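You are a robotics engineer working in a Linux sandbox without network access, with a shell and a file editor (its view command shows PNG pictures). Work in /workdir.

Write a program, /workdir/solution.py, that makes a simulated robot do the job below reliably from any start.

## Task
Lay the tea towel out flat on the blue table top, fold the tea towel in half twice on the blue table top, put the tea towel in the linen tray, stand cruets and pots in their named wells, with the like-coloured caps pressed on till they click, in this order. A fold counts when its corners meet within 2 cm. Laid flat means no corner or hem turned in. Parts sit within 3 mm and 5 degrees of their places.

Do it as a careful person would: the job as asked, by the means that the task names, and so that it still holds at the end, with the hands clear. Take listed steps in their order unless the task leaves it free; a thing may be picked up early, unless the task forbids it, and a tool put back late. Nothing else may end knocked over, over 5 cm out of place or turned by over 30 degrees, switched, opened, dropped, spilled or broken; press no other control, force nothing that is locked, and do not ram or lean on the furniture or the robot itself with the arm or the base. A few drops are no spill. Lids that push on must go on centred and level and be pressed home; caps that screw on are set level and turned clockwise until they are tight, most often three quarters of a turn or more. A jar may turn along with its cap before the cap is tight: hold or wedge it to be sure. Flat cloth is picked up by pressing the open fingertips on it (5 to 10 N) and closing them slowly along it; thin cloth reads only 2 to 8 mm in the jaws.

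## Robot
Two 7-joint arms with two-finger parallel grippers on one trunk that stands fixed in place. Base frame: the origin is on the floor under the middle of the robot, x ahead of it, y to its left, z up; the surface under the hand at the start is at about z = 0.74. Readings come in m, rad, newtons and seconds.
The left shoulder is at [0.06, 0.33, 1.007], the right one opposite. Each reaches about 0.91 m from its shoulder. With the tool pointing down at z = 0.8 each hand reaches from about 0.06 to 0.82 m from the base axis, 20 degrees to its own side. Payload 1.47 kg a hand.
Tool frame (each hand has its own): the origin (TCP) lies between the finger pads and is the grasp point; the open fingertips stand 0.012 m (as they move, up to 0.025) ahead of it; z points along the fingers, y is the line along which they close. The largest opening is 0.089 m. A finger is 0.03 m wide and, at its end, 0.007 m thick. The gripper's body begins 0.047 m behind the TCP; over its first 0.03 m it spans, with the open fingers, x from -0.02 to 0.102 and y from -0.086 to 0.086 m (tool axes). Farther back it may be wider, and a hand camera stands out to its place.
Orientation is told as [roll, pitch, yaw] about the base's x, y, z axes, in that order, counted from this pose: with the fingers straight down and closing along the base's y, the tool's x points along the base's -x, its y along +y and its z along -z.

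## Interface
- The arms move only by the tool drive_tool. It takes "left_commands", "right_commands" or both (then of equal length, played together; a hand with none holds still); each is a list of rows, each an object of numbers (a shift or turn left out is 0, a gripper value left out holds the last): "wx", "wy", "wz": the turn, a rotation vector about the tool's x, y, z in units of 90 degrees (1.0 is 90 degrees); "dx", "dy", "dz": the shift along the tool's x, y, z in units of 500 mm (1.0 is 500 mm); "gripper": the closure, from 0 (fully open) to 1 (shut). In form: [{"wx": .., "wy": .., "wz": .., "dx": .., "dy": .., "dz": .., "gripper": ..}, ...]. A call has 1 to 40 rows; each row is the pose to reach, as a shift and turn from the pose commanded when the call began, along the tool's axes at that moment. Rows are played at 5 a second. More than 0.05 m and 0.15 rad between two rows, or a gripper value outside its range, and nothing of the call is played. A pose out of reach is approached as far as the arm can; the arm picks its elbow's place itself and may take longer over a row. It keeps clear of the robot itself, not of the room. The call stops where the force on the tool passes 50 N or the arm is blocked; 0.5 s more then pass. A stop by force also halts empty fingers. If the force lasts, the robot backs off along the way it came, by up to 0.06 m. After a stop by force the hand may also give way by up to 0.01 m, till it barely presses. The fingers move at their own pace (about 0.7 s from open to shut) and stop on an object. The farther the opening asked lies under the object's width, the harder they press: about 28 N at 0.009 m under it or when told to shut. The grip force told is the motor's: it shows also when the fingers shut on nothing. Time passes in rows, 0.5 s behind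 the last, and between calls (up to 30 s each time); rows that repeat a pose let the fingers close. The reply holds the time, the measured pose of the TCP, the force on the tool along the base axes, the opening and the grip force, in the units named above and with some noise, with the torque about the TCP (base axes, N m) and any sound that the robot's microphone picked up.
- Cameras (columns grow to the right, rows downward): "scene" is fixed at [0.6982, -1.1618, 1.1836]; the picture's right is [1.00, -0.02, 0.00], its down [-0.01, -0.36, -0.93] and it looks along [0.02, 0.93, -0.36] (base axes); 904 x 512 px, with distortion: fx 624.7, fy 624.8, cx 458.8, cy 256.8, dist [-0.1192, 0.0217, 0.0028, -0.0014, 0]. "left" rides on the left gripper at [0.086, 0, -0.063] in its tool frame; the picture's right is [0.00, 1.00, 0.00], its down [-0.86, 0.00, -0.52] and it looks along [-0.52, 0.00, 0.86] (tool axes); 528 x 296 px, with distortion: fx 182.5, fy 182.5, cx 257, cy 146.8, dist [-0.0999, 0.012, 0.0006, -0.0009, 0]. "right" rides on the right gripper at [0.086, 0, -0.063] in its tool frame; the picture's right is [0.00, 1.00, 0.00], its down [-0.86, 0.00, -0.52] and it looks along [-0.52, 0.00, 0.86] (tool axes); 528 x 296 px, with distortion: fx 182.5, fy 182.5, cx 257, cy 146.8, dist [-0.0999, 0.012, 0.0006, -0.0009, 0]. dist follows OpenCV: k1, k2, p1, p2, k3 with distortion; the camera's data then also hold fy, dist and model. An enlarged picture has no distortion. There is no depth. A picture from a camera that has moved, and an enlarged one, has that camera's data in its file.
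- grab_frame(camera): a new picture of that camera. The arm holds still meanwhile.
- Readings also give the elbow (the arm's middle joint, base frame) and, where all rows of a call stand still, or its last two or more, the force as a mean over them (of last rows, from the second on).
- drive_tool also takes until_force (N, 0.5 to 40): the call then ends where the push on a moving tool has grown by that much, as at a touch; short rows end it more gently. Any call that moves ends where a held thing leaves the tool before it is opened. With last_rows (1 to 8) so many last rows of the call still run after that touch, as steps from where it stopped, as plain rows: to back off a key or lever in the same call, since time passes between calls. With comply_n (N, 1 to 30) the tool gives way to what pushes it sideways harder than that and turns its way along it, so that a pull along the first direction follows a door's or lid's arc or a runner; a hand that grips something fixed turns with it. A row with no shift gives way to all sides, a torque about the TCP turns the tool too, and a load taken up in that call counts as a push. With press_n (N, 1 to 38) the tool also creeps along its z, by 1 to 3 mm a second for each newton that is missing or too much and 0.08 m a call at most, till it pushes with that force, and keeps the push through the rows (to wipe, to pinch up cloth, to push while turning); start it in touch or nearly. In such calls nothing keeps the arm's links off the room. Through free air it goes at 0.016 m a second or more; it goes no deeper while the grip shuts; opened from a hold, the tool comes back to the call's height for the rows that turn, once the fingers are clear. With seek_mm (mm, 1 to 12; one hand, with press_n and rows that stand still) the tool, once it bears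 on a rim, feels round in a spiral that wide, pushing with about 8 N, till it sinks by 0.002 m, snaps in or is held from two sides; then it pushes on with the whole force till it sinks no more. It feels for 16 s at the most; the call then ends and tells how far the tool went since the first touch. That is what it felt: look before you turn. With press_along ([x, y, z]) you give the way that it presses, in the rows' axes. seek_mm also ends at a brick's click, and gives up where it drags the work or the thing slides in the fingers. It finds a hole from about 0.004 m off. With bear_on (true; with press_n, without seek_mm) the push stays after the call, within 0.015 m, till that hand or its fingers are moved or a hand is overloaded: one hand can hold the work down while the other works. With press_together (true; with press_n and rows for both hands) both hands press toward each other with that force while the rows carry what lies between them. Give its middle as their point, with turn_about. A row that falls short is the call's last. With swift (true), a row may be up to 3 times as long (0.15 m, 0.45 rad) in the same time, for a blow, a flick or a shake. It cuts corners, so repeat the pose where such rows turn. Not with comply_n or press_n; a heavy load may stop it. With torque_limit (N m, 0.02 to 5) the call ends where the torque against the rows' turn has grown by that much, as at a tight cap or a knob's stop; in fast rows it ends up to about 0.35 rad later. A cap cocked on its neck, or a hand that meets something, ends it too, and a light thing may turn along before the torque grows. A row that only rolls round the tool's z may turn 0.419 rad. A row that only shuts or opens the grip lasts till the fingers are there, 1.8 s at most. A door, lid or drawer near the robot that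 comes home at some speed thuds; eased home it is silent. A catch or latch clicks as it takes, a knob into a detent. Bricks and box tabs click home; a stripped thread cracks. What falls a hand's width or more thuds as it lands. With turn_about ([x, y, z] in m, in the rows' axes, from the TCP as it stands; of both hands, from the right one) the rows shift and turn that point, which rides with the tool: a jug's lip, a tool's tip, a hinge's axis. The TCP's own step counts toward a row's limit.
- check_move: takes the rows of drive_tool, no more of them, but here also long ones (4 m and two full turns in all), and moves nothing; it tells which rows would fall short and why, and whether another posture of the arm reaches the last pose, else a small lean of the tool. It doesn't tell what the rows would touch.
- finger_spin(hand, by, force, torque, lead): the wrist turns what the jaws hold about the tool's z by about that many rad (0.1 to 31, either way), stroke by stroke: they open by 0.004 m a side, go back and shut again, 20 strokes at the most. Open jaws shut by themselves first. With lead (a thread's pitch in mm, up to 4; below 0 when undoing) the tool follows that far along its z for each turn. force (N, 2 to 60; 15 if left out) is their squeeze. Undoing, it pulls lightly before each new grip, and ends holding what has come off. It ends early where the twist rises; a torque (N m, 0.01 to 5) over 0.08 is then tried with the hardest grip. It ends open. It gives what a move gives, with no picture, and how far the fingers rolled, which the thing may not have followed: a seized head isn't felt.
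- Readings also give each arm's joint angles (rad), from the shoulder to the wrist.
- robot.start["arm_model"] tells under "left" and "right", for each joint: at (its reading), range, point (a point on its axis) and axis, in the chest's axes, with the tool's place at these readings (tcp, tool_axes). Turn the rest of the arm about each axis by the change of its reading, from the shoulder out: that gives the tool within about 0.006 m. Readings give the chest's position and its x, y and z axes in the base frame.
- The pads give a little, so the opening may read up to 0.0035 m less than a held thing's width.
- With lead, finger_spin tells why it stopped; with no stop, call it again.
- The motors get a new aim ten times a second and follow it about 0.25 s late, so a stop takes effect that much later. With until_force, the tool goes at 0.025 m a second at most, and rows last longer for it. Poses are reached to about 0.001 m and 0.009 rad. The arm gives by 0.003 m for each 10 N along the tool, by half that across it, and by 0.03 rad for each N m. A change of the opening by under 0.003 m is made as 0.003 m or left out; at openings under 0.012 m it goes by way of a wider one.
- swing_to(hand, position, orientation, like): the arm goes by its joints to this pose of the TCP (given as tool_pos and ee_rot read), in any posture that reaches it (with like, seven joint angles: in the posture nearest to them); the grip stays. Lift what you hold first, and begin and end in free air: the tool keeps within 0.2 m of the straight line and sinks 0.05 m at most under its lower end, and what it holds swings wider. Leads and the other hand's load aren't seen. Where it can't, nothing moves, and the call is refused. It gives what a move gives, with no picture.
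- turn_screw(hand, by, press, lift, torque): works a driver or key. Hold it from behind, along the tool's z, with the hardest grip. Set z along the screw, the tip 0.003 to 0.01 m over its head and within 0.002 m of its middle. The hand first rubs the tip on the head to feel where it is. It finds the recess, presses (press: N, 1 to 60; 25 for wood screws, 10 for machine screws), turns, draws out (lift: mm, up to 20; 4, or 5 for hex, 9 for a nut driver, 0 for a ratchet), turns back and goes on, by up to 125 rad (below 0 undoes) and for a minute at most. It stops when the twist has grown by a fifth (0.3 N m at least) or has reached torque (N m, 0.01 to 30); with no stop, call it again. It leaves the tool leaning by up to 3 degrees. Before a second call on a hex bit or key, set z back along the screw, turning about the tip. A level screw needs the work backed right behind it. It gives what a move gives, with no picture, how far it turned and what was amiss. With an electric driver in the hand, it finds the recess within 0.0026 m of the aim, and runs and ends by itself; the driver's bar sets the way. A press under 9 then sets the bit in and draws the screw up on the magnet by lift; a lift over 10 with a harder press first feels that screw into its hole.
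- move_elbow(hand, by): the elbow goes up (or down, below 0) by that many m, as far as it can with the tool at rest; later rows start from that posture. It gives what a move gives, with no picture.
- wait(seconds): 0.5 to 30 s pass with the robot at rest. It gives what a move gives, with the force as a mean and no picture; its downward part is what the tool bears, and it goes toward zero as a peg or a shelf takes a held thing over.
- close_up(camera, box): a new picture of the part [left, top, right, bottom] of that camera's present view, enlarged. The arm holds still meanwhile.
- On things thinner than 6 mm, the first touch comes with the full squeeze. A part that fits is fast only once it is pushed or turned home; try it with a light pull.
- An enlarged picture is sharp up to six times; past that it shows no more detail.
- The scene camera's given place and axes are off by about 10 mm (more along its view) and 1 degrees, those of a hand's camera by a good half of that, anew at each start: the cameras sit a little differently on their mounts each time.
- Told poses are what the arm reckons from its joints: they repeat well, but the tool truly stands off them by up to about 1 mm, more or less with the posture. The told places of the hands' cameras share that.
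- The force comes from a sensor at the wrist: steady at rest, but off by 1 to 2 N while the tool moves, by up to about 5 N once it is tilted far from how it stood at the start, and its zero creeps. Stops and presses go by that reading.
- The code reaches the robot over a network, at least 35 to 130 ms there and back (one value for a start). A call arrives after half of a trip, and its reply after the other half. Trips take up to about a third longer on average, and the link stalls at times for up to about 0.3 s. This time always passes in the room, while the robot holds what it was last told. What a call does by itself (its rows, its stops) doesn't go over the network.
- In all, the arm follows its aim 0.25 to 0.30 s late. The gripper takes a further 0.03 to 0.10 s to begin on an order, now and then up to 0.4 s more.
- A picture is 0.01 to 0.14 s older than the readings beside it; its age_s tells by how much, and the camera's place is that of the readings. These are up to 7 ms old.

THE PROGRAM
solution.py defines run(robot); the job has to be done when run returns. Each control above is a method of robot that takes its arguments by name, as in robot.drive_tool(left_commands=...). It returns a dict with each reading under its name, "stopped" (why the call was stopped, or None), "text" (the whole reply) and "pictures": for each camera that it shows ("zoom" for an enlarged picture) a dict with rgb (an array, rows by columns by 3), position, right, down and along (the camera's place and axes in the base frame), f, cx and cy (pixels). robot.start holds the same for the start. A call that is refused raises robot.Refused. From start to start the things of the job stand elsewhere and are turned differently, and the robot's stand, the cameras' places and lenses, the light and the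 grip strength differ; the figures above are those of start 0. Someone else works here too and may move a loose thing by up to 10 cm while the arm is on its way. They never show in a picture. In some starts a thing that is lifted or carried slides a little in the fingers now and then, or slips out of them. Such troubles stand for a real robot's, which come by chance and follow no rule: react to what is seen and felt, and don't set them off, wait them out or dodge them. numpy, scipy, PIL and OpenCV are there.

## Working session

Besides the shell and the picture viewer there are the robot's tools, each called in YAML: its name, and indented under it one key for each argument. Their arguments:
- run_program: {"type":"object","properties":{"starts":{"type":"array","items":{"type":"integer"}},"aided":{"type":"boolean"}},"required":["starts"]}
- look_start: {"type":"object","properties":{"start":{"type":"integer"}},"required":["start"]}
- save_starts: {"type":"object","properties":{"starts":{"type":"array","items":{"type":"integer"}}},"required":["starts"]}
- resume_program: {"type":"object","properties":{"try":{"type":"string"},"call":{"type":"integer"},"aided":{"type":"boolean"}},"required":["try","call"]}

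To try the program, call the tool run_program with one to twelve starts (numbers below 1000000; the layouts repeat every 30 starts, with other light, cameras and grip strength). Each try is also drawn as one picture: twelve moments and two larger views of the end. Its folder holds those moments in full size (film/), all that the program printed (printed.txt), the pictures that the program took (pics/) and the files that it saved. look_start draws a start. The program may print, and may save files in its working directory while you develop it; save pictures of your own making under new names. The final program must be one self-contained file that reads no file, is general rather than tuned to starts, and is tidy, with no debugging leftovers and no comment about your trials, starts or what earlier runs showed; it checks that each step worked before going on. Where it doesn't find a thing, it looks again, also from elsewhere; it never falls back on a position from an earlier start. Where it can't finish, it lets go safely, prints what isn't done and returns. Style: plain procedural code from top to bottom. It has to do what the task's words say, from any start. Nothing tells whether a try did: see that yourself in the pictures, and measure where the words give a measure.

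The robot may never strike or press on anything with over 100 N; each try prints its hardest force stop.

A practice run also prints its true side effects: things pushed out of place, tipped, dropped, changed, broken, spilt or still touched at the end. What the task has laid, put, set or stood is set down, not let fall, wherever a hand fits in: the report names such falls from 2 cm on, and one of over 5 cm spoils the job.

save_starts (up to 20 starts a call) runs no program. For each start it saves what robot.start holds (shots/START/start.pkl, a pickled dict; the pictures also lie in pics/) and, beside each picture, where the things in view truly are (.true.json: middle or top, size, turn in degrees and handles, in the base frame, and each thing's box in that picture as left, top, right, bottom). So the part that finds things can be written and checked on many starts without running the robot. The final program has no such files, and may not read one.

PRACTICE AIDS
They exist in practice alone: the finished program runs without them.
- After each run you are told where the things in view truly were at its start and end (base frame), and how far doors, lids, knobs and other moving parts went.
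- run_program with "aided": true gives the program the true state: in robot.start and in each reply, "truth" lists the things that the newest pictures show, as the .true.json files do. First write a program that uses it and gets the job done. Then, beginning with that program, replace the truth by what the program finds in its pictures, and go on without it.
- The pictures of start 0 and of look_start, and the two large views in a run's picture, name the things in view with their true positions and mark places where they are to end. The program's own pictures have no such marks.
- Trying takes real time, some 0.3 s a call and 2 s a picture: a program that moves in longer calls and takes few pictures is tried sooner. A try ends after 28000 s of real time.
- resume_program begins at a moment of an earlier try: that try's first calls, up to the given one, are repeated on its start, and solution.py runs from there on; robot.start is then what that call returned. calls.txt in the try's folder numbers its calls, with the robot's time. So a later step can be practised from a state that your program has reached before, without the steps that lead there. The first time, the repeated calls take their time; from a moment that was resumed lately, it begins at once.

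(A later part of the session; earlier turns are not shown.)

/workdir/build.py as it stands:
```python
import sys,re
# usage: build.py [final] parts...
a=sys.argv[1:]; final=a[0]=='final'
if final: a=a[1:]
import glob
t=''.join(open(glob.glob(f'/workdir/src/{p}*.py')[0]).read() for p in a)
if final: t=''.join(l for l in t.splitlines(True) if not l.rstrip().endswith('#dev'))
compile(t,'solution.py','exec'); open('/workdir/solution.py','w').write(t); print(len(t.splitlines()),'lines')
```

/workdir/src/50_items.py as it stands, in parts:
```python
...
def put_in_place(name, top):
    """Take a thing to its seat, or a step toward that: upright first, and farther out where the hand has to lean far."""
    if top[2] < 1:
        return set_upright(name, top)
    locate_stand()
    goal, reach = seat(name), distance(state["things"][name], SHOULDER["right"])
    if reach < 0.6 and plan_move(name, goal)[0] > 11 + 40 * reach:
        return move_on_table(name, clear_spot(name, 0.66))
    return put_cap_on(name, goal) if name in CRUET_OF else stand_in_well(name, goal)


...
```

```bash
cd /workdir && cat src/40_cloth.py src/45_fold.py
```

```text
# ---------------------------------------------------------------- the towel: seeing it

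TOWEL_LENGTH, TOWEL_WIDTH = 0.477, 0.317
CLOTH_CELL = 0.0015


def bay(along, across, height=0.0):
    """A point of the place kept for the towel, counted from the middle of its near hem."""
    return spot(state["bay"], along, across, height)


def in_bay(points):
    return local(points, state["bay"])


def towel_outline(picture, centre, radius):
    """The outline of the red and cream cloth on the table, as points in their order round it."""
    colours, seen, grid = flatten(picture, tints(picture), centre, radius, CLOTH_CELL, 0.002)
    red, blue, light = np.moveaxis(colours, -1, 0)
    cloth = seen & (red - blue > 0.25) & (red > 0.1) & (blue < -0.1) & (blue > -0.36 - 0.1 * np.maximum(red - 0.5, 0))
    cloth &= (light > -0.75) | (red > 0.3)
    cloth &= on_table(grid, 0.002)
    checks = cloth & (red > 0.65)
    labels, count = ndimage.label(tidy(cloth, 2))
    shares = ndimage.sum(checks, labels, range(1, count + 1))
    if count == 0 or shares.max() < 100:
        raise Trouble("the towel is not in view")
    mask = (labels == 1 + np.argmax(shares)).astype(np.uint8)
    contour = max(cv2.findContours(mask, cv2.RETR_EXTERNAL, cv2.CHAIN_APPROX_NONE)[0], key=len)[:, 0]
    show(picture, centre, radius, contour)  #dev
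    return grid[contour[:, 1], contour[:, 0]]


def see_towel(hand, centre, radius, height, azimuth=None):
    fly({hand: view_pose(hand, centre, height, azimuth)})
    return towel_outline(enlargement(hand, ring(centre, radius)), centre, radius + 0.1)


def corner_toward(outline, azimuth):
    """The outline's farthest point in a direction, the way it points, and whether it is a clean, square corner."""
    index = int(np.argmax(outline @ heading(azimuth)))
    tip, sides = outline[index], []
    for way in (1, -1):
        walk = np.roll(outline, -index, axis=0)[::way]
        reach = np.linalg.norm(walk - tip, axis=1)
        sides.append(walk[np.argmax(reach > min(0.012, reach.max() / 4)):np.argmax(reach >= min(0.06, reach.max())) + 1])
    ways = np.array([unit(side[-1] - side[0]) for side in sides])
    normals = ways[:, ::-1] * [-1, 1]
    offsets = [side @ normal for side, normal in zip(sides, normals)]
    apex = np.linalg.lstsq(normals, [offset.mean() for offset in offsets], rcond=None)[0]
    clean = (abs(ways[0] @ ways[1] + 0.02) < 0.13 and max(map(np.ptp, offsets)) < 0.0045
             and np.linalg.norm(outline - apex, axis=1).min() < 0.0065)
    print("CORNER", tip, round(bearing(-ways.sum(axis=0))), round(math.degrees(math.acos(np.clip(ways[0] @ ways[1], -1, 1)))), round(1000 * max(map(np.ptp, offsets)), 1), round(1000 * np.linalg.norm(outline - apex, axis=1).min(), 1), clean)  #dev
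    return tip, bearing(-ways.sum(axis=0)), clean


def quad_of(outline):
    """Near left, near right, far right and far left corner of the straight sides that best fit an outline."""
    yaw = state["bay"][1] + wrap(cv2.minAreaRect(outline.astype(np.float32))[2] - state["bay"][1], 90)
    rough = [outline[np.argmax(outline @ heading(yaw + angle))] for angle in (135, -135, -45, 45)]
    lines = []
    for a, b in zip(rough, np.roll(rough, -1, axis=0)):
        along, off = local(outline, (a, bearing(b - a))).T
        side = outline[(np.abs(along / (distance(a, b) + 1e-6) - 0.5) < 0.45) & (np.abs(off) < 0.04)]
        if len(side) < 20:
            raise Trouble("the towel does not lie square")
        lines.append(cv2.fitLine(side.astype(np.float32), cv2.DIST_L1, 0, 1e-4, 1e-3).ravel())
    return np.array([one[2:] + one[:2] * np.linalg.lstsq(np.stack([one[:2], -two[:2]], axis=1), two[2:] - one[2:], rcond=None)[0][0]
                     for one, two in zip(np.roll(lines, 1, axis=0), lines)])


def place_of(quad):
    """The middle and heading of a quadrilateral, and its size along and across that heading."""
    along, across = quad[2] + quad[3] - quad[0] - quad[1], quad[0] + quad[3] - quad[1] - quad[2]
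    return (quad.mean(axis=0), bearing(along + [across[1], -across[0]])), np.linalg.norm([along, across], axis=1) / 2


def misfit(outline, size):
    """How far, at the worst, an outline is from the rectangle of this size that lies where it does."""
    place = place_of(quad_of(outline))[0]
    corners = rectangle(place[0], size, place[1])
    gaps = np.linalg.norm(outline[:, None] - corners, axis=-1).min(axis=0)
    print("FIT", np.round(place_of(quad_of(outline))[1] * 1000), np.round(gaps * 1000), np.round(np.percentile(clear_of(outline, place, size), [0, 100]) * 1000))  #dev
    return max(gaps.max(), np.abs(clear_of(outline, place, size)).max())


def look_down_on(centre, radius):
    """The towel's outline from overhead, with the right hand out of the picture."""
    for hand in HANDS:
        rest(hand)
    fly({"left": view_pose("left", centre, 1.4 * radius, 80)}, gap=FULL_GAP)
    picture = enlargement("left", ring(centre, radius))
    DEV.setdefault("shots", []).append(dict(picture, truth=DEV["truth"], tag="top", blue=state["blue"], bay=state["bay"], table=state["table"], mount=state["mount"], n=DEV["n"]))  #dev
    print("LOOK", np.round(in_bay(np.array(towel()["own_corners"])) * 1000).astype(int).tolist(), towel()["lies_open"])  #dev
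    return towel_outline(picture, centre, radius + 0.1)


# ---------------------------------------------------------------- the towel: handling it

def holds_cloth(hand):
    return 0.0009 < gap_of(hand) < 0.02


def check_holds(*hands):
    for hand in hands:
        if not holds_cloth(hand):
            raise Trouble(f"the {hand} hand has lost the towel")


def squeeze(hands, gap, lift=0.0):
    """Ask for an opening, in rows that stir the hand a little so that they do not wait for the fingers."""
    play({hand: [(raised(pose_of(hand), lift + 0.0001 * (1 + i % 2)), gap if i or not lift else None) for i in range(4)]
          for hand in hands})


def touch_pose(hand, point, azimuth, height=0.0):
    """The pose with both fingertips equally high over a point of the table."""
    pose = tip_pose(hand, above(point, height), azimuth, level=True)
    return raised(pose, 0.015 * abs(pose[1][2, 0]))


def pinch(grasps, gap, force, drift=(0.0, 0.0)):
    """Gather the cloth between the fingertips, each hand at its (point, azimuth); gives the hands that missed."""
    if not all(on_table(point, 0.01) for point, _ in grasps.values()):
        raise Trouble("the towel is not on the table")
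    fly({hand: touch_pose(hand, *grasp, 0.05) for hand, grasp in grasps.items()}, gap=gap)
    poses = {hand: touch_pose(hand, *grasp, 0.003) for hand, grasp in grasps.items()}
    travel({hand: [pose] for hand, pose in poses.items()}, step=0.025)
    shares = [0] * 3 + list(np.linspace(0, 1, round(gap / 0.005) + 1)[1:]) + [1] * 2
    play({hand: [((position + share * np.append(drift, 0) + 0.0001 * (1 + i % 2) * axes[:, 0], axes), gap + share * (0.002 - gap))
                 for i, share in enumerate(shares)] for hand, (position, axes) in poses.items()},
         press_n=force, press_along=unit(-sum(axes[2] * [1, 0, 1] for _, axes in poses.values())).tolist())
    print("TORQUE", [(state["reading"][hand + "_ft_torque"], np.round((pose_of(hand)[0] - poses[hand][0]) * 1000, 1)) for hand in grasps])  #dev
    squeeze(list(grasps), 0.0, 0.003)
    set_gap(list(grasps), 0.0)
    return [hand for hand in grasps if not holds_cloth(hand)]


def let_go(hands, height=SAFE_HEIGHT):
    set_gap(hands, 0.05)
    rise(hands, height)


def open_ahead(hands, drift, gap):
    """Let go while drifting on, so that the finger on the cloth's side does not push it back."""
    play({hand: [((pose_of(hand)[0] + share * np.append(drift, 0), pose_of(hand)[1]), gap) for share in (0.01, 0.3, 0.6, 0.8, 1)]
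          for hand in hands})
    rise(hands, 0.2)


def pinch_corners(corners, gap=0.04):
    """Take hold of corners, with the jaws closing along one of their hems; gives the hands that missed."""
    grasps = {}
    for hand, (tip, way, _) in corners.items():
        azimuth = wrap(way - 45 * SIDE[hand])
        point = tip - 0.018 * heading(azimuth) - (0.005 + gap / 2) * heading(azimuth + 90 * SIDE[hand])
        grasps[hand] = point, azimuth if abs(azimuth) < 140 else wrap(azimuth + 180)
    missed = pinch(grasps, gap, 5)
    if missed:
        let_go(missed)
    return missed


def take_corner(hand, centre, azimuth, clean=False):
    """Find the corner that lies farthest in a direction and take hold of it; false if it is not clean and has to be."""
    for attempt in range(4):
        corner = corner_toward(see_towel(hand, centre, 0.22, 0.34), azimuth)
        if clean and not corner[2]:
            return False
        if not pinch_corners({hand: corner}, (0.04 if clean else 0.05) + 0.006 * attempt):
            return True
        centre = corner[0]
    raise Trouble("the towel's corner could not be pinched")


def pull_taut(longest):
    """Move the hands apart till the cloth between them pulls; gives its length, or 0 where a hand has lost it."""
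    line = tip_of("left") - tip_of("right")
    slack = longest - np.linalg.norm(line)
    if slack > 0:
        travel({hand: [(pose_of(hand)[0] + SIDE[hand] * unit(line) * slack / 2, pose_of(hand)[1])] for hand in HANDS}, until_force=2.0)
    print("span", np.linalg.norm(tip_of("left") - tip_of("right")), [gap_of(hand) for hand in HANDS])  #dev
    return np.linalg.norm(tip_of("left") - tip_of("right")) * all(map(holds_cloth, HANDS))


def trail(span, stations, azimuths=None, place=None, **options):
    """Lead both hands, `span` apart across the bay, through stations (along, height)."""
    carry({hand: [(spot(place or state["bay"], along, SIDE[hand] * span / 2, height), azimuths[hand] if azimuths else azimuth_of(hand))
                  for along, height in stations] for hand in HANDS}, **options)
    check_holds(*HANDS)


def along_bay(ahead):
    """How far along the bay its middle line is this far ahead of the robot."""
    return (ahead - state["bay"][0][0]) / heading(state["bay"][1])[0]


def hook(hand):
    """Where the hand holds the towel up for the other one."""
    return np.array([0.52, 0.09 * SIDE[hand], 1.52])


def pointing(toward, tilt):
    """Tool axes with the fingers raised toward an azimuth and the camera underneath."""
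    return lean(tilt, toward) @ attitude(toward + 180)


def side_view(hand, point, offset):
    """The pose from which the camera looks level at a point, from `offset` degrees off the arm's own direction."""
    toward = -90 * SIDE[hand]
    axes = pointing(toward + offset / 2, 90 - CAMERA_PITCH)
    return point - 0.28 * np.append(heading(toward + offset), 0) - axes @ CAMERA_IN_TOOL, axes


def hanging_cloth(picture):
    """Where a level view shows the towel's stripes against the walls, and where their dark red crossings."""
    colours = log_colours(picture["rgb"])
    colours -= np.median(colours[90:190, 140:380].reshape(-1, 3), axis=0)
    red, blue = colours[..., 0], colours[..., 1]
    reddish = (red > 0.07) & (blue > -0.07 - 0.1 * red) & (blue < 0.2)
    stripes = tidy(reddish & (red + 0.7 * blue > 0.13), 1)
    labels, count = ndimage.label(cv2.dilate(stripes.astype(np.uint8), disc(5)))
    stripes &= ndimage.maximum(np.indices(labels.shape)[0], labels, range(count + 1))[labels] > 140
    stripes = ndimage.binary_dilation(stripes, iterations=14, mask=reddish & (red + 0.7 * blue > 0.08))
    return cv2.dilate(cv2.morphologyEx(stripes.astype(np.uint8), cv2.MORPH_CLOSE, disc(12)), disc(2)), stripes & (red > 0.55)


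def lowest_point(pictures, plumb):
    """The lowest point near a plumb line that is cloth in all the pictures.

    A pale corner hardly shows against the wall, so it is taken to reach a little lower than its stripes."""
    steps = np.arange(-0.15, 0.151, 0.004)
    points = np.stack(np.meshgrid(plumb[0] + steps, plumb[1] + steps, np.arange(0.9, 1.36, 0.004)), axis=-1).reshape(-1, 3)
    masks = [hanging_cloth(picture) for picture in pictures]
    for picture, (cloth, _) in zip(pictures, masks):
        pixels = np.round(project(picture, points)).astype(int)
        seen = np.all((pixels >= 0) & (pixels < cloth.shape[::-1]), axis=1)
        points = points[seen][cloth[pixels[seen, 1], pixels[seen, 0]] > 0]
    if len(points) < 50:
        raise Trouble("the hanging towel is not in view")
    low = np.sort(points[:, 2])[3]
    tip = np.append(np.median(points[points[:, 2] < low + 0.015, :2], axis=0), low)
    for picture, (_, crossings) in zip(pictures, masks):
        if np.any(np.linalg.norm(np.argwhere(crossings)[:, ::-1] - project(picture, tip), axis=1) < 6):
            return tip
    return tip - [0, 0, 0.016]


def find_lowest_corner(holder):
    """Look at the hanging towel from the side, lower it to a handy height and look again."""
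    hand, plumb = OTHER[holder], hook(holder)

    def look(point, offsets):
        pictures = []
        for offset in offsets:
            travel({hand: [side_view(hand, point, offset)]})
            pictures.append(snapshot(hand))
        DEV.setdefault("shots", []).extend(dict(p, truth=DEV["truth"], plumb=plumb) for p in pictures)  #dev
        return lowest_point(pictures, plumb)

    corner = look(np.append(plumb[:2], 1.14), (-25, 25))
    if corner[2] > 1.05:
        carry({holder: [(plumb - [0, 0, corner[2] - 1.02], azimuth_of(holder))]})
    corner = look(np.array([np.clip(corner[0], 0.47, 0.54), np.clip(corner[1], plumb[1] - 0.03, plumb[1] + 0.03), 1.035]), (28, 0, -28))
    true = min(next(t for t in DEV["truth"] if t["name"] == "tea towel")["own_corners"], key=lambda c: c[2])  #dev
    print("LOW", corner - true, "true", np.array(true) - plumb)  #dev
    return corner


def take_lowest_corner(holder):
    """Hang the towel from one hand and take its lowest corner with the other; gives the length between them, or 0."""
    taker = OTHER[holder]
    spin = {hand: 90 * SIDE[hand] for hand in HANDS}
    carry({holder: [(above(tip_of(holder), max(0.2, tip_of(holder)[2] - TABLE_Z)), azimuth_of(holder)), (hook(holder), spin[holder])],
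           taker: [(np.array([0.45, 0.28 * SIDE[taker], 1.15]), spin[taker])]})
    check_holds(holder)
    corner = find_lowest_corner(holder)
    axes = pointing(-spin[taker], 85)
    grasp = corner + [0, 0, 0.016]
    travel({taker: [(grasp - 0.11 * axes[:, 2], axes), (grasp, axes)]}, gap=FULL_GAP)
    squeeze([taker], 0.0042)
    set_gap([taker], 0)
    if not holds_cloth(taker):
        set_gap([taker], FULL_GAP)
        travel({taker: [(grasp - 0.11 * axes[:, 2], axes)]})
        return 0.0
    length = np.linalg.norm(tip_of("left") - tip_of("right"))
    travel({hand: [tip_pose(hand, bay(0.15, SIDE[hand] * (length - 0.01) / 2, 0.45), spin[hand])] for hand in HANDS})
    return pull_taut(0.62)


def hang_from(holder, span):
    """Leave the towel hanging from just one of the hands."""
    loose = OTHER[holder]
    if span:
        carry({holder: [(hook(holder), 90 * SIDE[holder])],
               loose: [(hook(holder) + [0, 0.45 * span * SIDE[loose], -0.7 * span], 90 * SIDE[loose])]})
    set_gap([loose], FULL_GAP)


def take_opposite_corners(holder, keep=False):
    """Take the lowest corner, and pass the towel on by it unless the holder is to keep it, till a diagonal is held."""
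    for _ in range(4):
        span = take_lowest_corner(holder)
        if span > (0.48 if keep else 0.51):
            return span
        if holds_cloth(OTHER[holder]) and not keep:
            holder = OTHER[holder]
        check_holds(holder)
        hang_from(holder, span)
    raise Trouble("the towel's opposite corners were not found")


def take_free_corners(span):
    """Lay the two corners that hang from a held diagonal on the table, and take these in turn; gives the hands that hold."""
    trail(span - 0.025, [(0.0, 0.33), (0.2, 0.17), (0.3, 0.11)], step=0.035)
    trail(0.3, [(0.35, 0.04)])
    let_go(HANDS, 0.2)
    outline = see_towel("right", bay(0.15, 0), 0.26, 0.38, 0)
    corners = {hand: corner_toward(outline, state["bay"][1] + 150 * SIDE[hand]) for hand in HANDS}
    corners = {hand: corner for hand, corner in corners.items() if corner[2] and abs(wrap(corner[1] - 170 * SIDE[hand])) < 45}
    if len(corners) == 2 and corners["left"][0][1] - corners["right"][0][1] < 0.17:
        del corners["left" if state["bay"][0][1] > 0 else "right"]
    missed = pinch_corners(corners) if corners else []
    return [hand for hand in corners if hand not in missed]


def take_short_side(holders):
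    """From a diagonal with a cleanly held end, lay the free corners down and take that end's neighbour with the other hand."""
    yaw = state["bay"][1]
    keeper = max(holders, key=lambda hand: -SIDE[hand] * state["bay"][0][1])
    changer, side = OTHER[keeper], SIDE[keeper]
    for _ in range(3):
        azimuths = {hand: yaw + (45 if hand in holders else 90) * SIDE[hand] for hand in HANDS}
        span = 0.0
        if len(holders) == 2:
            trail(0.44, [(0.15, 0.45)], azimuths)
            span = pull_taut(0.6)
            if span < 0.48:
                hang_from(keeper, span)
        if span < 0.48:
            span = take_opposite_corners(keeper, keep=True)
        trail(span - 0.025, [(0.38, 0.33), (0.18, 0.17), (0.08, 0.11)], azimuths, step=0.035)
        carry({changer: [(bay(0.12, -0.16 * side, 0.04), azimuths[changer])]})
        let_go([changer], 0.2)
        if take_corner(changer, bay(0.24, 0.08 * side), yaw + 30 * side, clean=True):
            return
        holders = [keeper]
    raise Trouble("the towel's next corner does not lie free")


def lay_out():
    """Hang the towel by its short side before the table and draw it over the edge into the bay."""
    azimuths = {hand: state["bay"][1] for hand in HANDS}
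    trail(0.21, [(0.1, 0.52)], azimuths)
    span = pull_taut(0.32) - 0.006
    if not 0.19 < span < 0.29:
        raise Trouble("the hands do not hold a short side of the towel")
    edge = along_bay(state["table"][0][0])
    trail(span, [(edge - 0.06, 0.52), (edge - 0.06, 0.36)], azimuths)
    trail(span, [(0.15, 0.2), (0.37, 0.06), (0.44, 0.018)], azimuths, step=0.03)
    open_ahead(HANDS, 0.025 * heading(state["bay"][1]), 0.05)


def put_down():
    """Lay whatever the hands hold of the towel in the bay, and clear them away."""
    holders = [hand for hand in HANDS if holds_cloth(hand)]
    for hand in HANDS:
        if hand not in holders:
            set_gap([hand], FULL_GAP)
            rest(hand)
    if holders:
        apart = 0.11 * (len(holders) - 1)
        carry({hand: [(above(tip_of(hand), max(0.3, tip_of(hand)[2] - TABLE_Z)), azimuth_of(hand))]
               + [(bay(along, apart * SIDE[hand], height), azimuth_of(hand)) for along, height in ((0.12, 0.56), (0.4, 0.04))]
               for hand in holders})
        let_go(holders)
    for hand in holders:
        rest(hand)


def spread_towel(hand, outline):
    """Take the towel as it lies and lay it out in the bay."""
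    take_corner(hand, outline.mean(axis=0), 120 * SIDE[hand])
    holders = take_free_corners(take_opposite_corners(hand))
    if not holders:
        raise Trouble("no corner of the towel lies free")
    take_short_side(holders)
    lay_out()


# ---------------------------------------------------------------- the towel: folding it and putting it away

def fold(place, size, gap, force):
    """Pinch the towel on the line across this place, lift it so that its halves hang together, and lay it down again."""
    half, span, yaw = size[0] / 2, size[1] - 0.07, state["bay"][1]
    grasps = {hand: (spot(place, 0, SIDE[hand] * span / 2), place[1] + 90 * SIDE[hand]) for hand in HANDS}
    if pinch(grasps, gap, force):
        raise Trouble("the towel's middle could not be pinched")
    print("GRIP", gap, force, [gap_of(hand) for hand in HANDS])  #dev
    peek(place[0], 90)  #dev
    span = distance(tip_of("left"), tip_of("right")) - 0.003
    trail(span, [(-half / 4, half + 0.015)], place=place, step=0.03)
    edge, azimuths = along_bay(state["table"][0][0]), {hand: yaw + 90 * SIDE[hand] for hand in HANDS}
    trail(span, [(edge - 0.05, half + 0.015), (edge - 0.05, half - 0.06)], azimuths, step=0.04)
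    trail(span, [(half - 0.08, 0.05), (half - 0.01, 0.012)], azimuths, step=0.025)
    open_ahead(HANDS, 0.05 * heading(yaw), 0.06)


def turn_left(place):
    """Turn the folded towel a quarter turn on the table, under two fingertips."""
    goal = (bay(max(along_bay(0.5), along_bay(state["table"][0][0]) + 0.18), 0)[:2], state["bay"][1] + 90)

    def poses(share, height):
        now = [start + share * (end - start) for start, end in zip(place, goal)]
        return {hand: touch_pose(hand, spot(now, 0.075 * SIDE[hand], 0.11 * SIDE[hand]), now[1] - 45, height) for hand in HANDS}

    fly(poses(0, 0.04), gap=0.0)
    travel({hand: [pose] for hand, pose in poses(0, 0.007).items()}, step=0.02)
    shares = [0.001, 0.002, 0.003, 0.004] + list(np.linspace(0.02, 1, 26))
    play({hand: [(poses(share, 0.007)[hand], None) for share in shares] for hand in HANDS}, press_n=3)
    rise(HANDS, SAFE_HEIGHT)
    return goal[0]


def put_in_tray(place, size, gap=0.07):
    """Lift the packet by its closed left side and trail it along the tray."""
    tray = state["tray"]
    rest("left")
    if pinch({"left": (spot(place, 0, size[1] / 2 - gap / 2 - 0.008), place[1])}, gap, 14, -gap / 2 * heading(place[1] + 90)):
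        raise Trouble("the folded towel could not be pinched")
    print("GRIP", gap_of("left"))  #dev
    carry({"left": [(spot(place, 0, -0.02, 0.13), place[1]), (spot(place, 0, -0.02, 0.275), place[1])]}, step=0.03)
    carry({"left": [(spot(tray, -0.11, 0, 0.275), tray[1] - 90)]}, step=0.03)
    check_holds("left")
    peek(tray[0], 130)  #dev
    carry({"left": [(spot(tray, along, 0, height), tray[1] - 90) for along, height in ((-0.125, 0.215), (-0.09, 0.18), (-0.01, 0.11), (0.075, 0.025))]},
          step=0.02)
    open_ahead(["left"], 0.025 * heading(tray[1]), 0.05)
```

```bash
cd /workdir && cat src/90_exp.py src/80_dev.py src/35_survey.py src/20_see.py
```

```text
def run(robot):
    state.update(robot=Spy(robot), reading=robot.start, mount={hand: np.zeros(6) for hand in HANDS}, things={}, heap=[], wells=None, done=[], taken=None)
    k = DEV["id"]
    one, two = ((0.044, 8), (0.052, 10))[k % 2], ((0.06, 20), (0.07, 16), (0.08, 16))[k % 3]
    DEV["top"] = k % 4 == 0
    try:
        rest("right"); rest("left")
        survey()
        plan_bay()
        print("BAY", state["bay"], state["table"][0], state["tray"])
        rest("left")
        state["heap"] = see_towel("right", bay(0.2, 0), 0.3, 0.45)[::4]
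        make_room()
        DEV["cloth"] = 1
        outline, state["heap"] = state["heap"], []
        print("STATE", repr({k: state[k] for k in ("mount", "bay", "table", "tray", "stand", "blue", "things")}).replace("\n", ""))
        for attempt in range(3):
            print("STAGE flatten")
            try:
                spread_towel(HANDS[1 - attempt % 2], outline)
            except Trouble as trouble:
                print("TROUBLE", trouble)
                peek()
                put_down()
            outline = look_down_on(bay(0.24, 0), 0.33)
            try:
                if misfit(outline, (TOWEL_LENGTH, TOWEL_WIDTH)) < 0.04: break
            except Trouble as trouble:
                print("TROUBLE", trouble)
            if time.time() - DEV["t0"] > 1700: raise Trouble("late")
        else:
            raise Trouble("not flat")
        print("STAGE fold1")
        quad = quad_of(outline); place, size = place_of(quad)
        fold((spot(place, (TOWEL_LENGTH - size[0]) / 2 - 0.002, 0)[:2], place[1]), (TOWEL_LENGTH, TOWEL_WIDTH), *one)
        outline = look_down_on(bay(0.14, 0), 0.26); mismatch(); misfit(outline, (TOWEL_LENGTH / 2, TOWEL_WIDTH))
        print("STAGE turn")
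        outline = look_down_on(turn_left(place_of(quad_of(outline))[0]), 0.26); mismatch(); misfit(outline, (TOWEL_WIDTH, TOWEL_LENGTH / 2))
        print("STAGE fold2")
        place, size = place_of(quad_of(outline))
        fold((spot(place, -0.007, 0)[:2], place[1]), size, *two)
        outline = look_down_on(bay(0.1, 0), 0.22); mismatch(); misfit(outline, (TOWEL_WIDTH / 2, TOWEL_LENGTH / 2))
        print("STAGE tray")
        put_in_tray(*place_of(quad_of(outline)))
        fly({"left": view_pose("left", state["tray"][0] - [0, 0.08], 0.4, 0)})
        DEV["shots"].append(dict(enlargement("left", ring(state["tray"][0], 0.22)), tag="tray", truth=DEV["truth"])); mismatch()
        DEV["cloth"] = 0
        fill_stand()
        rest("right")
        print("STAGE done")
    except (Trouble, robot.Refused) as trouble:
        print("TROUBLE", trouble)
        peek()
    finally:
        pickle.dump(DEV.get("shots"), open("shots.pkl", "wb"))
import time, builtins, pickle
DEV = {"t0": time.time(), "n": 0, "log": None, "k": 0}
np.set_printoptions(precision=3, suppress=True, linewidth=200)
def print(*a):
    if DEV["log"] is None: DEV["log"] = open("log.txt", "w")
    builtins.print(*a, file=DEV["log"], flush=True)
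IDS = {(0.54, 0.03, 1.03): 0, (0.44, 0.16, 1.02): 1, (0.46, 0.05, 0.99): 2, (0.38, 0.07, 1.06): 3, (0.46, 0.02, 1.06): 4, (0.45, 0.09, 0.99): 5, (0.46, 0.2, 0.99): 6, (0.45, 0.11, 0.99): 7, (0.36, 0.14, 1.09): 8, (0.5, 0.08, 0.98): 9, (0.51, 0.1, 1.03): 10, (0.38, 0.07, 1.09): 11, (0.39, 0.03, 1.08): 12, (0.44, 0.14, 1.06): 13, (0.44, 0.15, 1.02): 14, (0.46, -0.0, 1.01): 15, (0.39, 0.05, 1.06): 16, (0.39, 0.06, 1.07): 17, (0.46, 0.07, 1.03): 18, (0.39, 0.05, 1.08): 19, (0.49, 0.1, 1.01): 20, (0.44, 0.14, 0.99): 21, (0.58, 0.22, 0.99): 22, (0.44, 0.16, 1.03): 23, (0.39, 0.03, 1.05): 24, (0.39, 0.05, 1.09): 25, (0.49, 0.1, 1.04): 26, (0.46, 0.04, 0.99): 27, (0.45, 0.09, 1.03): 28, (0.46, 0.02, 1.05): 29}
class Spy:
    def __init__(self, robot):
        self.robot = robot; self.start = robot.start; self.Refused = robot.Refused
        DEV["all"] = {t["name"] + "_top" * ("top" in t): t for t in robot.start.get("truth", [])}; DEV["truth"] = list(DEV["all"].values())
        if "left_tool_pos" in robot.start:
            DEV["id"] = min(IDS.items(), key=lambda kv: np.linalg.norm(np.array(kv[0]) - robot.start["left_tool_pos"]))[1]
    def __getattr__(self, name):
        def go(**kw):
            import inspect
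            who = [f.function for f in inspect.stack()[1:7] if f.function not in ("call", "play", "travel", "carry", "go", "run", "<module>")][:2]
            r = getattr(self.robot, name)(**kw); DEV["n"] += 1
            o = "%d %s" % (DEV["n"], "<".join(who))
            if "left_tool_pos" in r:
                o += " t%.0f/%.0f" % (r["t"], time.time() - DEV["t0"])
                for h in HANDS:
                    if h + "_commands" in kw or kw.get("hand") == h:
                        o += " %s%s F%s g%.1f/%.0f" % (h[0].upper(), np.round(np.array(r[h + "_tool_pos"]) * 1000).astype(int).tolist(), np.round(r[h + "_force"]).astype(int).tolist(), r[h + "_finger_gap"] * 1000, r[h + "_grip_force"])
                        if DEV.get("joints") or (h == "left" and r["left_elbow"][1] > 0.36): o += " E%s J%s" % (np.round(np.array(r[h + "_elbow"]) * 1000).astype(int).tolist(), np.round(np.degrees(r[h + "_joint angles"])).astype(int).tolist())
                if r["stopped"]: o += " STOP " + r["stopped"][:90]
                for l in r["text"].split("\n"):
                    if "out of reach" in l or "heard" in l: o += " !!" + l[:170]
                for t in r.get("truth") or []:
                    if t["name"] == "tea towel" and "bay" in state and DEV.get("cloth"):
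                        c = np.array(t["own_corners"]); c = np.c_[in_bay(c), c[:, 2] - TABLE_Z]
                        o += " C%s o%.2f" % (np.round(c * 1000).astype(int).tolist(), t["lies_open"])
                print(o.replace(", ", ","))
            if r.get("truth"):
                DEV["all"].update({t["name"] + "_top" * ("top" in t): t for t in r["truth"]}); DEV["truth"] = list(DEV["all"].values())
            return r
        return go
def peek(at=None, w=200):
    if "scene" not in state["robot"].start["pictures"]: return state["robot"].grab_frame(camera="scene")
    pic = dict(state["robot"].start["pictures"]["scene"], hand="scene"); state["mount"]["scene"] = np.zeros(6)
    u = project(pic, above(bay(0.2, 0) if at is None else at, 0))
    x, y = int(np.clip(u[0] - w, 0, 903 - 2 * w)), int(np.clip(u[1] - w * 0.9, 0, 511 - w * 1.13))
    state["robot"].close_up(camera="scene", box=[x, y, x + 2 * w, int(y + w * 1.13)])
def show(picture, centre, radius, contour):
    im = flatten(picture, picture["rgb"], centre, radius, CLOTH_CELL, 0.002)[0][..., ::-1].copy()
    im[contour[:, 1], contour[:, 0]] = (0, 255, 0)
    for t in DEV.get("truth", []):
        if t["name"] == "tea towel":
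            for i, c in enumerate(t["own_corners"]):
                p = (int((centre[1] + radius - c[1]) / CLOTH_CELL), int((centre[0] + radius - c[0]) / CLOTH_CELL))
                cv2.circle(im, p, 3, (0, 255, 255), 1); cv2.putText(im, str(i), p, 0, 0.5, (0, 255, 255))
    cv2.imwrite("o%03d.png" % DEV["n"], im)
def miss(name, place):
    t = DEV["all"].get(name.replace(" cap", " cruet cap"))
    return None if t is None else np.round((place[:2] - np.array(t["centre"][:2])) * 1000, 1)
def report(tag):
    print("TRUTH", tag, " ".join("%s%s/%s" % (n[:3], np.round(np.array(t["centre"]) * 1000).astype(int).tolist(), t.get("tilt")) for n, t in DEV["all"].items() if "cruet" in n or "pot" in n).replace(", ", ","))
def towel():
    return next(t for t in DEV["truth"] if t["name"] == "tea towel")
def mismatch():
    c = np.array(towel()["own_corners"])[:, :2]
    print("MATCH", [np.round((in_bay(c[i]) - in_bay(c[j])) * 1000).astype(int).tolist() for i, j in ((0, 3), (1, 2))], "max", round(1000 * max(distance(a, b) for a in c for b in c)))
# ---------------------------------------------------------------- getting to know the table

def search(hand, what, find, pictures=()):
    """Look from one place after another till `find` makes the thing out in the pictures."""
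    found = find(pictures) if pictures else None
    for ahead, aside, height, azimuth in ((0.6, 0.33, 0.5, 0), (0.5, 0.42, 0.36, 70), (0.5, 0.15, 0.36, -70), (0.72, 0.3, 0.36, 0)):
        if found is not None:
            return found
        fly({hand: view_pose(hand, (ahead, min(aside * SIDE[hand], 0.24)), height, azimuth)})
        found = find([snapshot(hand)])
    if found is None:
        raise Trouble(f"the {what} is not to be seen")
    return found


def close_view(hand, name):
    shape, place = SHAPE[name], state["things"][name]
    return enlargement(hand, np.vstack([ring(place, shape["radius"] + 0.025, floor_at(place) + height) for height in (0, shape["height"])]))


def measure(picture, name):
    """The exact place of a thing that stands about where it was last seen, or None."""
    floor = floor_at(state["things"][name])
    rough = find_thing([picture], name, state["things"][name], 0.025, floor=floor)
    return None if rough is None else fit_upright(picture, name, rough, floor)


def sightings(hand, names):
    """The direction, in the camera's axes, to the top of each of these things that the hand can see."""
    for name in names:
        picture = close_view(hand, name)
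        place = measure(picture, name)
        DEV.setdefault("shots", []).append(dict(picture, tag="cal " + name, truth=DEV.get("truth")))  #dev
        if place is not None:
            origin, axes = camera_of(picture)
            yield name, picture, unit((above(place, SHAPE[name]["height"]) - origin) @ axes)


def fit_mounts(seen):
    """Work out how the cameras sit on their mounts, so that all sightings agree on where the things stand."""
    names = list(state["things"])
    start = np.concatenate([np.zeros(12)] + [state["things"][name] for name in names])
    leeway = ([0.008] * 3 + [0.015] * 3) * 2 + [0.05] * 2 * len(names)

    def unpack(values):
        return dict(zip(HANDS, values[:12].reshape(2, 6))), dict(zip(names, values[12:].reshape(-1, 2)))

    def misses(values):
        mounts, places = unpack(values)
        found = [(values - start) / leeway]
        for name, picture, direction in seen:
            origin, axes = camera_of(picture, mounts[picture["hand"]])
            found.append((unit((above(places[name], SHAPE[name]["height"]) - origin) @ axes) - direction) / 0.0015)
        return np.concatenate(found)

    values = start
    for loss in ("soft_l1", "cauchy"):
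        values = least_squares(misses, values, loss=loss, x_scale=0.01).x
    print("CAL", len(seen), np.round(np.linalg.norm(misses(values)[len(start):].reshape(-1, 3), axis=1) * 1.5).astype(int).tolist(), np.round(values[:12] * 1000))  #dev
    state["mount"], state["things"] = unpack(values)


def calibrate():
    """Look at the small things from several sides with each hand, and correct the cameras by that."""
    seen = []
    for hand, count, middle in (("right", 6, (0.45, -0.33)), ("left", 3, (0.45, 0.0))):
        names = sorted(SHAPE, key=lambda name: distance(state["things"][name], middle))[:count]
        centre = np.mean([state["things"][name] for name in names[:count - 1]], axis=0)
        for azimuth, height in ((70, 0.28), (-20, 0.42), (-100, 0.28)):
            fly({hand: view_pose(hand, centre, height, azimuth)})
            seen += sightings(hand, names)
        rest(hand)
    fit_mounts(seen)


def locate_tray(pictures=()):
    centre = search("left", "linen tray", find_tray, pictures)[0]
    fly({"left": view_pose("left", (centre[0] - 0.02, min(centre[1], state["table"][1][1] - 0.27)), 0.45, 0)})
    state["tray"] = search("left", "linen tray", find_tray, [snapshot("left")])


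def survey():
    """Find the table, the tray, the stand and the small things."""
    pictures = {hand: [] for hand in HANDS}
    for ahead, height in ((0.62, 0.55), (0.56, 0.32)):
        fly({hand: view_pose(hand, (ahead, aside), height, 0) for hand, aside in (("left", 0.24), ("right", -0.33))})
        for hand in HANDS:
            pictures[hand].append(snapshot(hand))
    state["lens"] = {hand: pictures[hand][0] for hand in HANDS}
    state["blue"] = {hand: table_colour(pictures[hand][0]) for hand in HANDS}
    state["table"] = find_table(pictures["right"])
    state["tray"] = search("left", "linen tray", find_tray, pictures["left"])
    state["stand"] = search("right", "cruet stand", find_stand, pictures["right"])
    for name in SHAPE:
        state["things"][name] = search("right", name, lambda views: find_thing(views, name), pictures["right"])
    calibrate()
    state["table"] = find_table(pictures["right"])
    state["stand"] = find_stand(pictures["right"]) or state["stand"]
    locate_tray(pictures["left"])


# ---------------------------------------------------------------- seeing

def camera_of(picture, mount=None):
    """The place and axes of a picture's camera, corrected by how it sits on its mount."""
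    mount = state["mount"][picture["hand"]] if mount is None else mount
    axes = np.stack([picture["right"], picture["down"], picture["along"]], axis=1)
    return picture["position"] + axes @ mount[:3], axes @ Rotation.from_rotvec(mount[3:]).as_matrix()


def project(picture, points):
    origin, axes = camera_of(picture)
    local = (points - origin) @ axes
    depth = np.maximum(local[..., 2], 1e-3)
    x, y = local[..., 0] / depth, local[..., 1] / depth
    if "dist" in picture:
        k1, k2, p1, p2 = picture["dist"][:4]
        r2 = np.minimum(x * x + y * y, 5.0)
        radial = 1 + k1 * r2 + k2 * r2 * r2
        x, y = (x * radial + 2 * p1 * x * y + p2 * (r2 + 2 * x * x),
                y * radial + p1 * (r2 + 2 * y * y) + 2 * p2 * x * y)
    return np.stack([picture["f"] * x + picture["cx"], picture.get("fy", picture["f"]) * y + picture["cy"]], axis=-1)


def snapshot(hand):
    return dict(state["robot"].grab_frame(camera=hand)["pictures"][hand], hand=hand, gap=gap_of(hand))


def enlargement(hand, points):
    """A picture of just the part of the hand camera's view that holds these points."""
    position, axes = pose_of(hand)
    pitch = math.radians(CAMERA_PITCH)
    lens = dict(state["lens"][hand], hand=hand, position=position + axes @ CAMERA_IN_TOOL, right=axes[:, 1],
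                down=axes @ [-math.cos(pitch), 0, -math.sin(pitch)], along=axes @ [-math.sin(pitch), 0, math.cos(pitch)])
    pixels = project(lens, np.asarray(points))
    size = np.array(lens["rgb"].shape[1::-1])
    low = np.clip(pixels.min(axis=0), 0, size - 40)
    high = np.clip(pixels.max(axis=0), low + 40, size)
    box = [int(value) for value in (*low, *high)]
    return dict(state["robot"].close_up(camera=hand, box=box)["pictures"]["zoom"], hand=hand, gap=gap_of(hand))


def ring(centre, radius, height=0.0):
    return np.array([above(centre[:2] + radius * way, height) for way in CIRCLE])


def view_pose(hand, point, height, azimuth=None):
    """A pose from which the camera sees the point from this height, from as nearly overhead as the arm can."""
    radial = outward(hand, point)
    azimuth = radial if azimuth is None else azimuth
    for back in sorted(np.arange(-0.2, 0.45, 0.01), key=abs):
        axes = lean(math.degrees(math.atan2(back, height)), radial) @ attitude(azimuth, CAMERA_PITCH - 13)
        pose = (above(np.asarray(point)[:2] - back * heading(radial), height) - axes @ CAMERA_IN_TOOL, axes)
        if not too_far(hand, pose) and not too_near(hand, pose):
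            return pose
    raise Trouble("no view of that place is in reach")


def log_colours(rgb):
    """Redness, blueness and lightness, on scales on which the light's colour is a mere offset."""
    logs = np.log(cv2.GaussianBlur(rgb.astype(np.float32), (0, 0), 0.8) + 4)
    return np.stack([logs[..., 0] - logs[..., 1], logs[..., 2] - logs[..., 1], logs.mean(axis=2)], axis=-1)


def table_colour(picture):
    """The colour of the blue top, which is the bluest large thing in a wide view."""
    colours = log_colours(picture["rgb"]).reshape(-1, 3)
    colours = colours[colours[:, 2] > np.median(colours[:, 2]) - 0.3]
    blueness = colours[:, 1] - colours[:, 0]
    return np.median(colours[blueness > np.percentile(blueness, 90) - 0.12], axis=0)


def tints(picture):
    return log_colours(picture["rgb"]) - state["blue"][picture["hand"]]


def sample(picture, image, points):
    """An image's values at points in space, and which of them are in view and not behind the fingers."""
    pixels = project(picture, points).astype(np.float32)
    seen = np.all((pixels >= 1) & (pixels <= np.array(image.shape[1::-1]) - 2), axis=-1)
    sideways, down = np.moveaxis((pixels - [picture["cx"], picture["cy"]]) / picture["f"], -1, 0)
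    seen &= (down < 0.21) | ((down < 0.65) & (np.abs(sideways) < 4 * picture["gap"] - 0.02))
    flat = np.resize(pixels, (pixels[..., 0].size // 1000 + 1, 1000, 2))
    values = cv2.remap(image, flat, None, cv2.INTER_LINEAR).reshape(-1, *image.shape[2:])
    return values[:seen.size].reshape(*seen.shape, *image.shape[2:]), seen


def flatten(picture, image, centre, radius, cell, height=0.0):
    """Resample an image on a level square grid; gives the values, where they are in view, and the grid's points."""
    steps = np.arange(radius, -radius, -cell)
    grid = np.stack(np.meshgrid(centre[0] + steps, centre[1] + steps, [TABLE_Z + height], indexing="ij"), axis=-1)[:, :, 0]
    return (*sample(picture, image, grid), grid[..., :2])


def disc(radius):
    return cv2.getStructuringElement(cv2.MORPH_ELLIPSE, (2 * radius + 1, 2 * radius + 1))


def tidy(mask, radius):
    """The mask without specks, threads and pinholes."""
    mask = cv2.morphologyEx(mask.astype(np.uint8), cv2.MORPH_CLOSE, disc(1))
    return cv2.morphologyEx(mask, cv2.MORPH_OPEN, disc(radius)) > 0
```

```bash
cd /workdir && sed -i 's/plan_move(name, goal)\[0\] > 11 + 40 \* reach/plan_move(name, goal)[0] > 5 + 40 * reach/' src/50_items.py && python3 build.py 10 20 30 35 40 45 50 80 90 && python3 -c "import ast;ast.parse(open('solution.py').read())"
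```

```text
1737 lines
```

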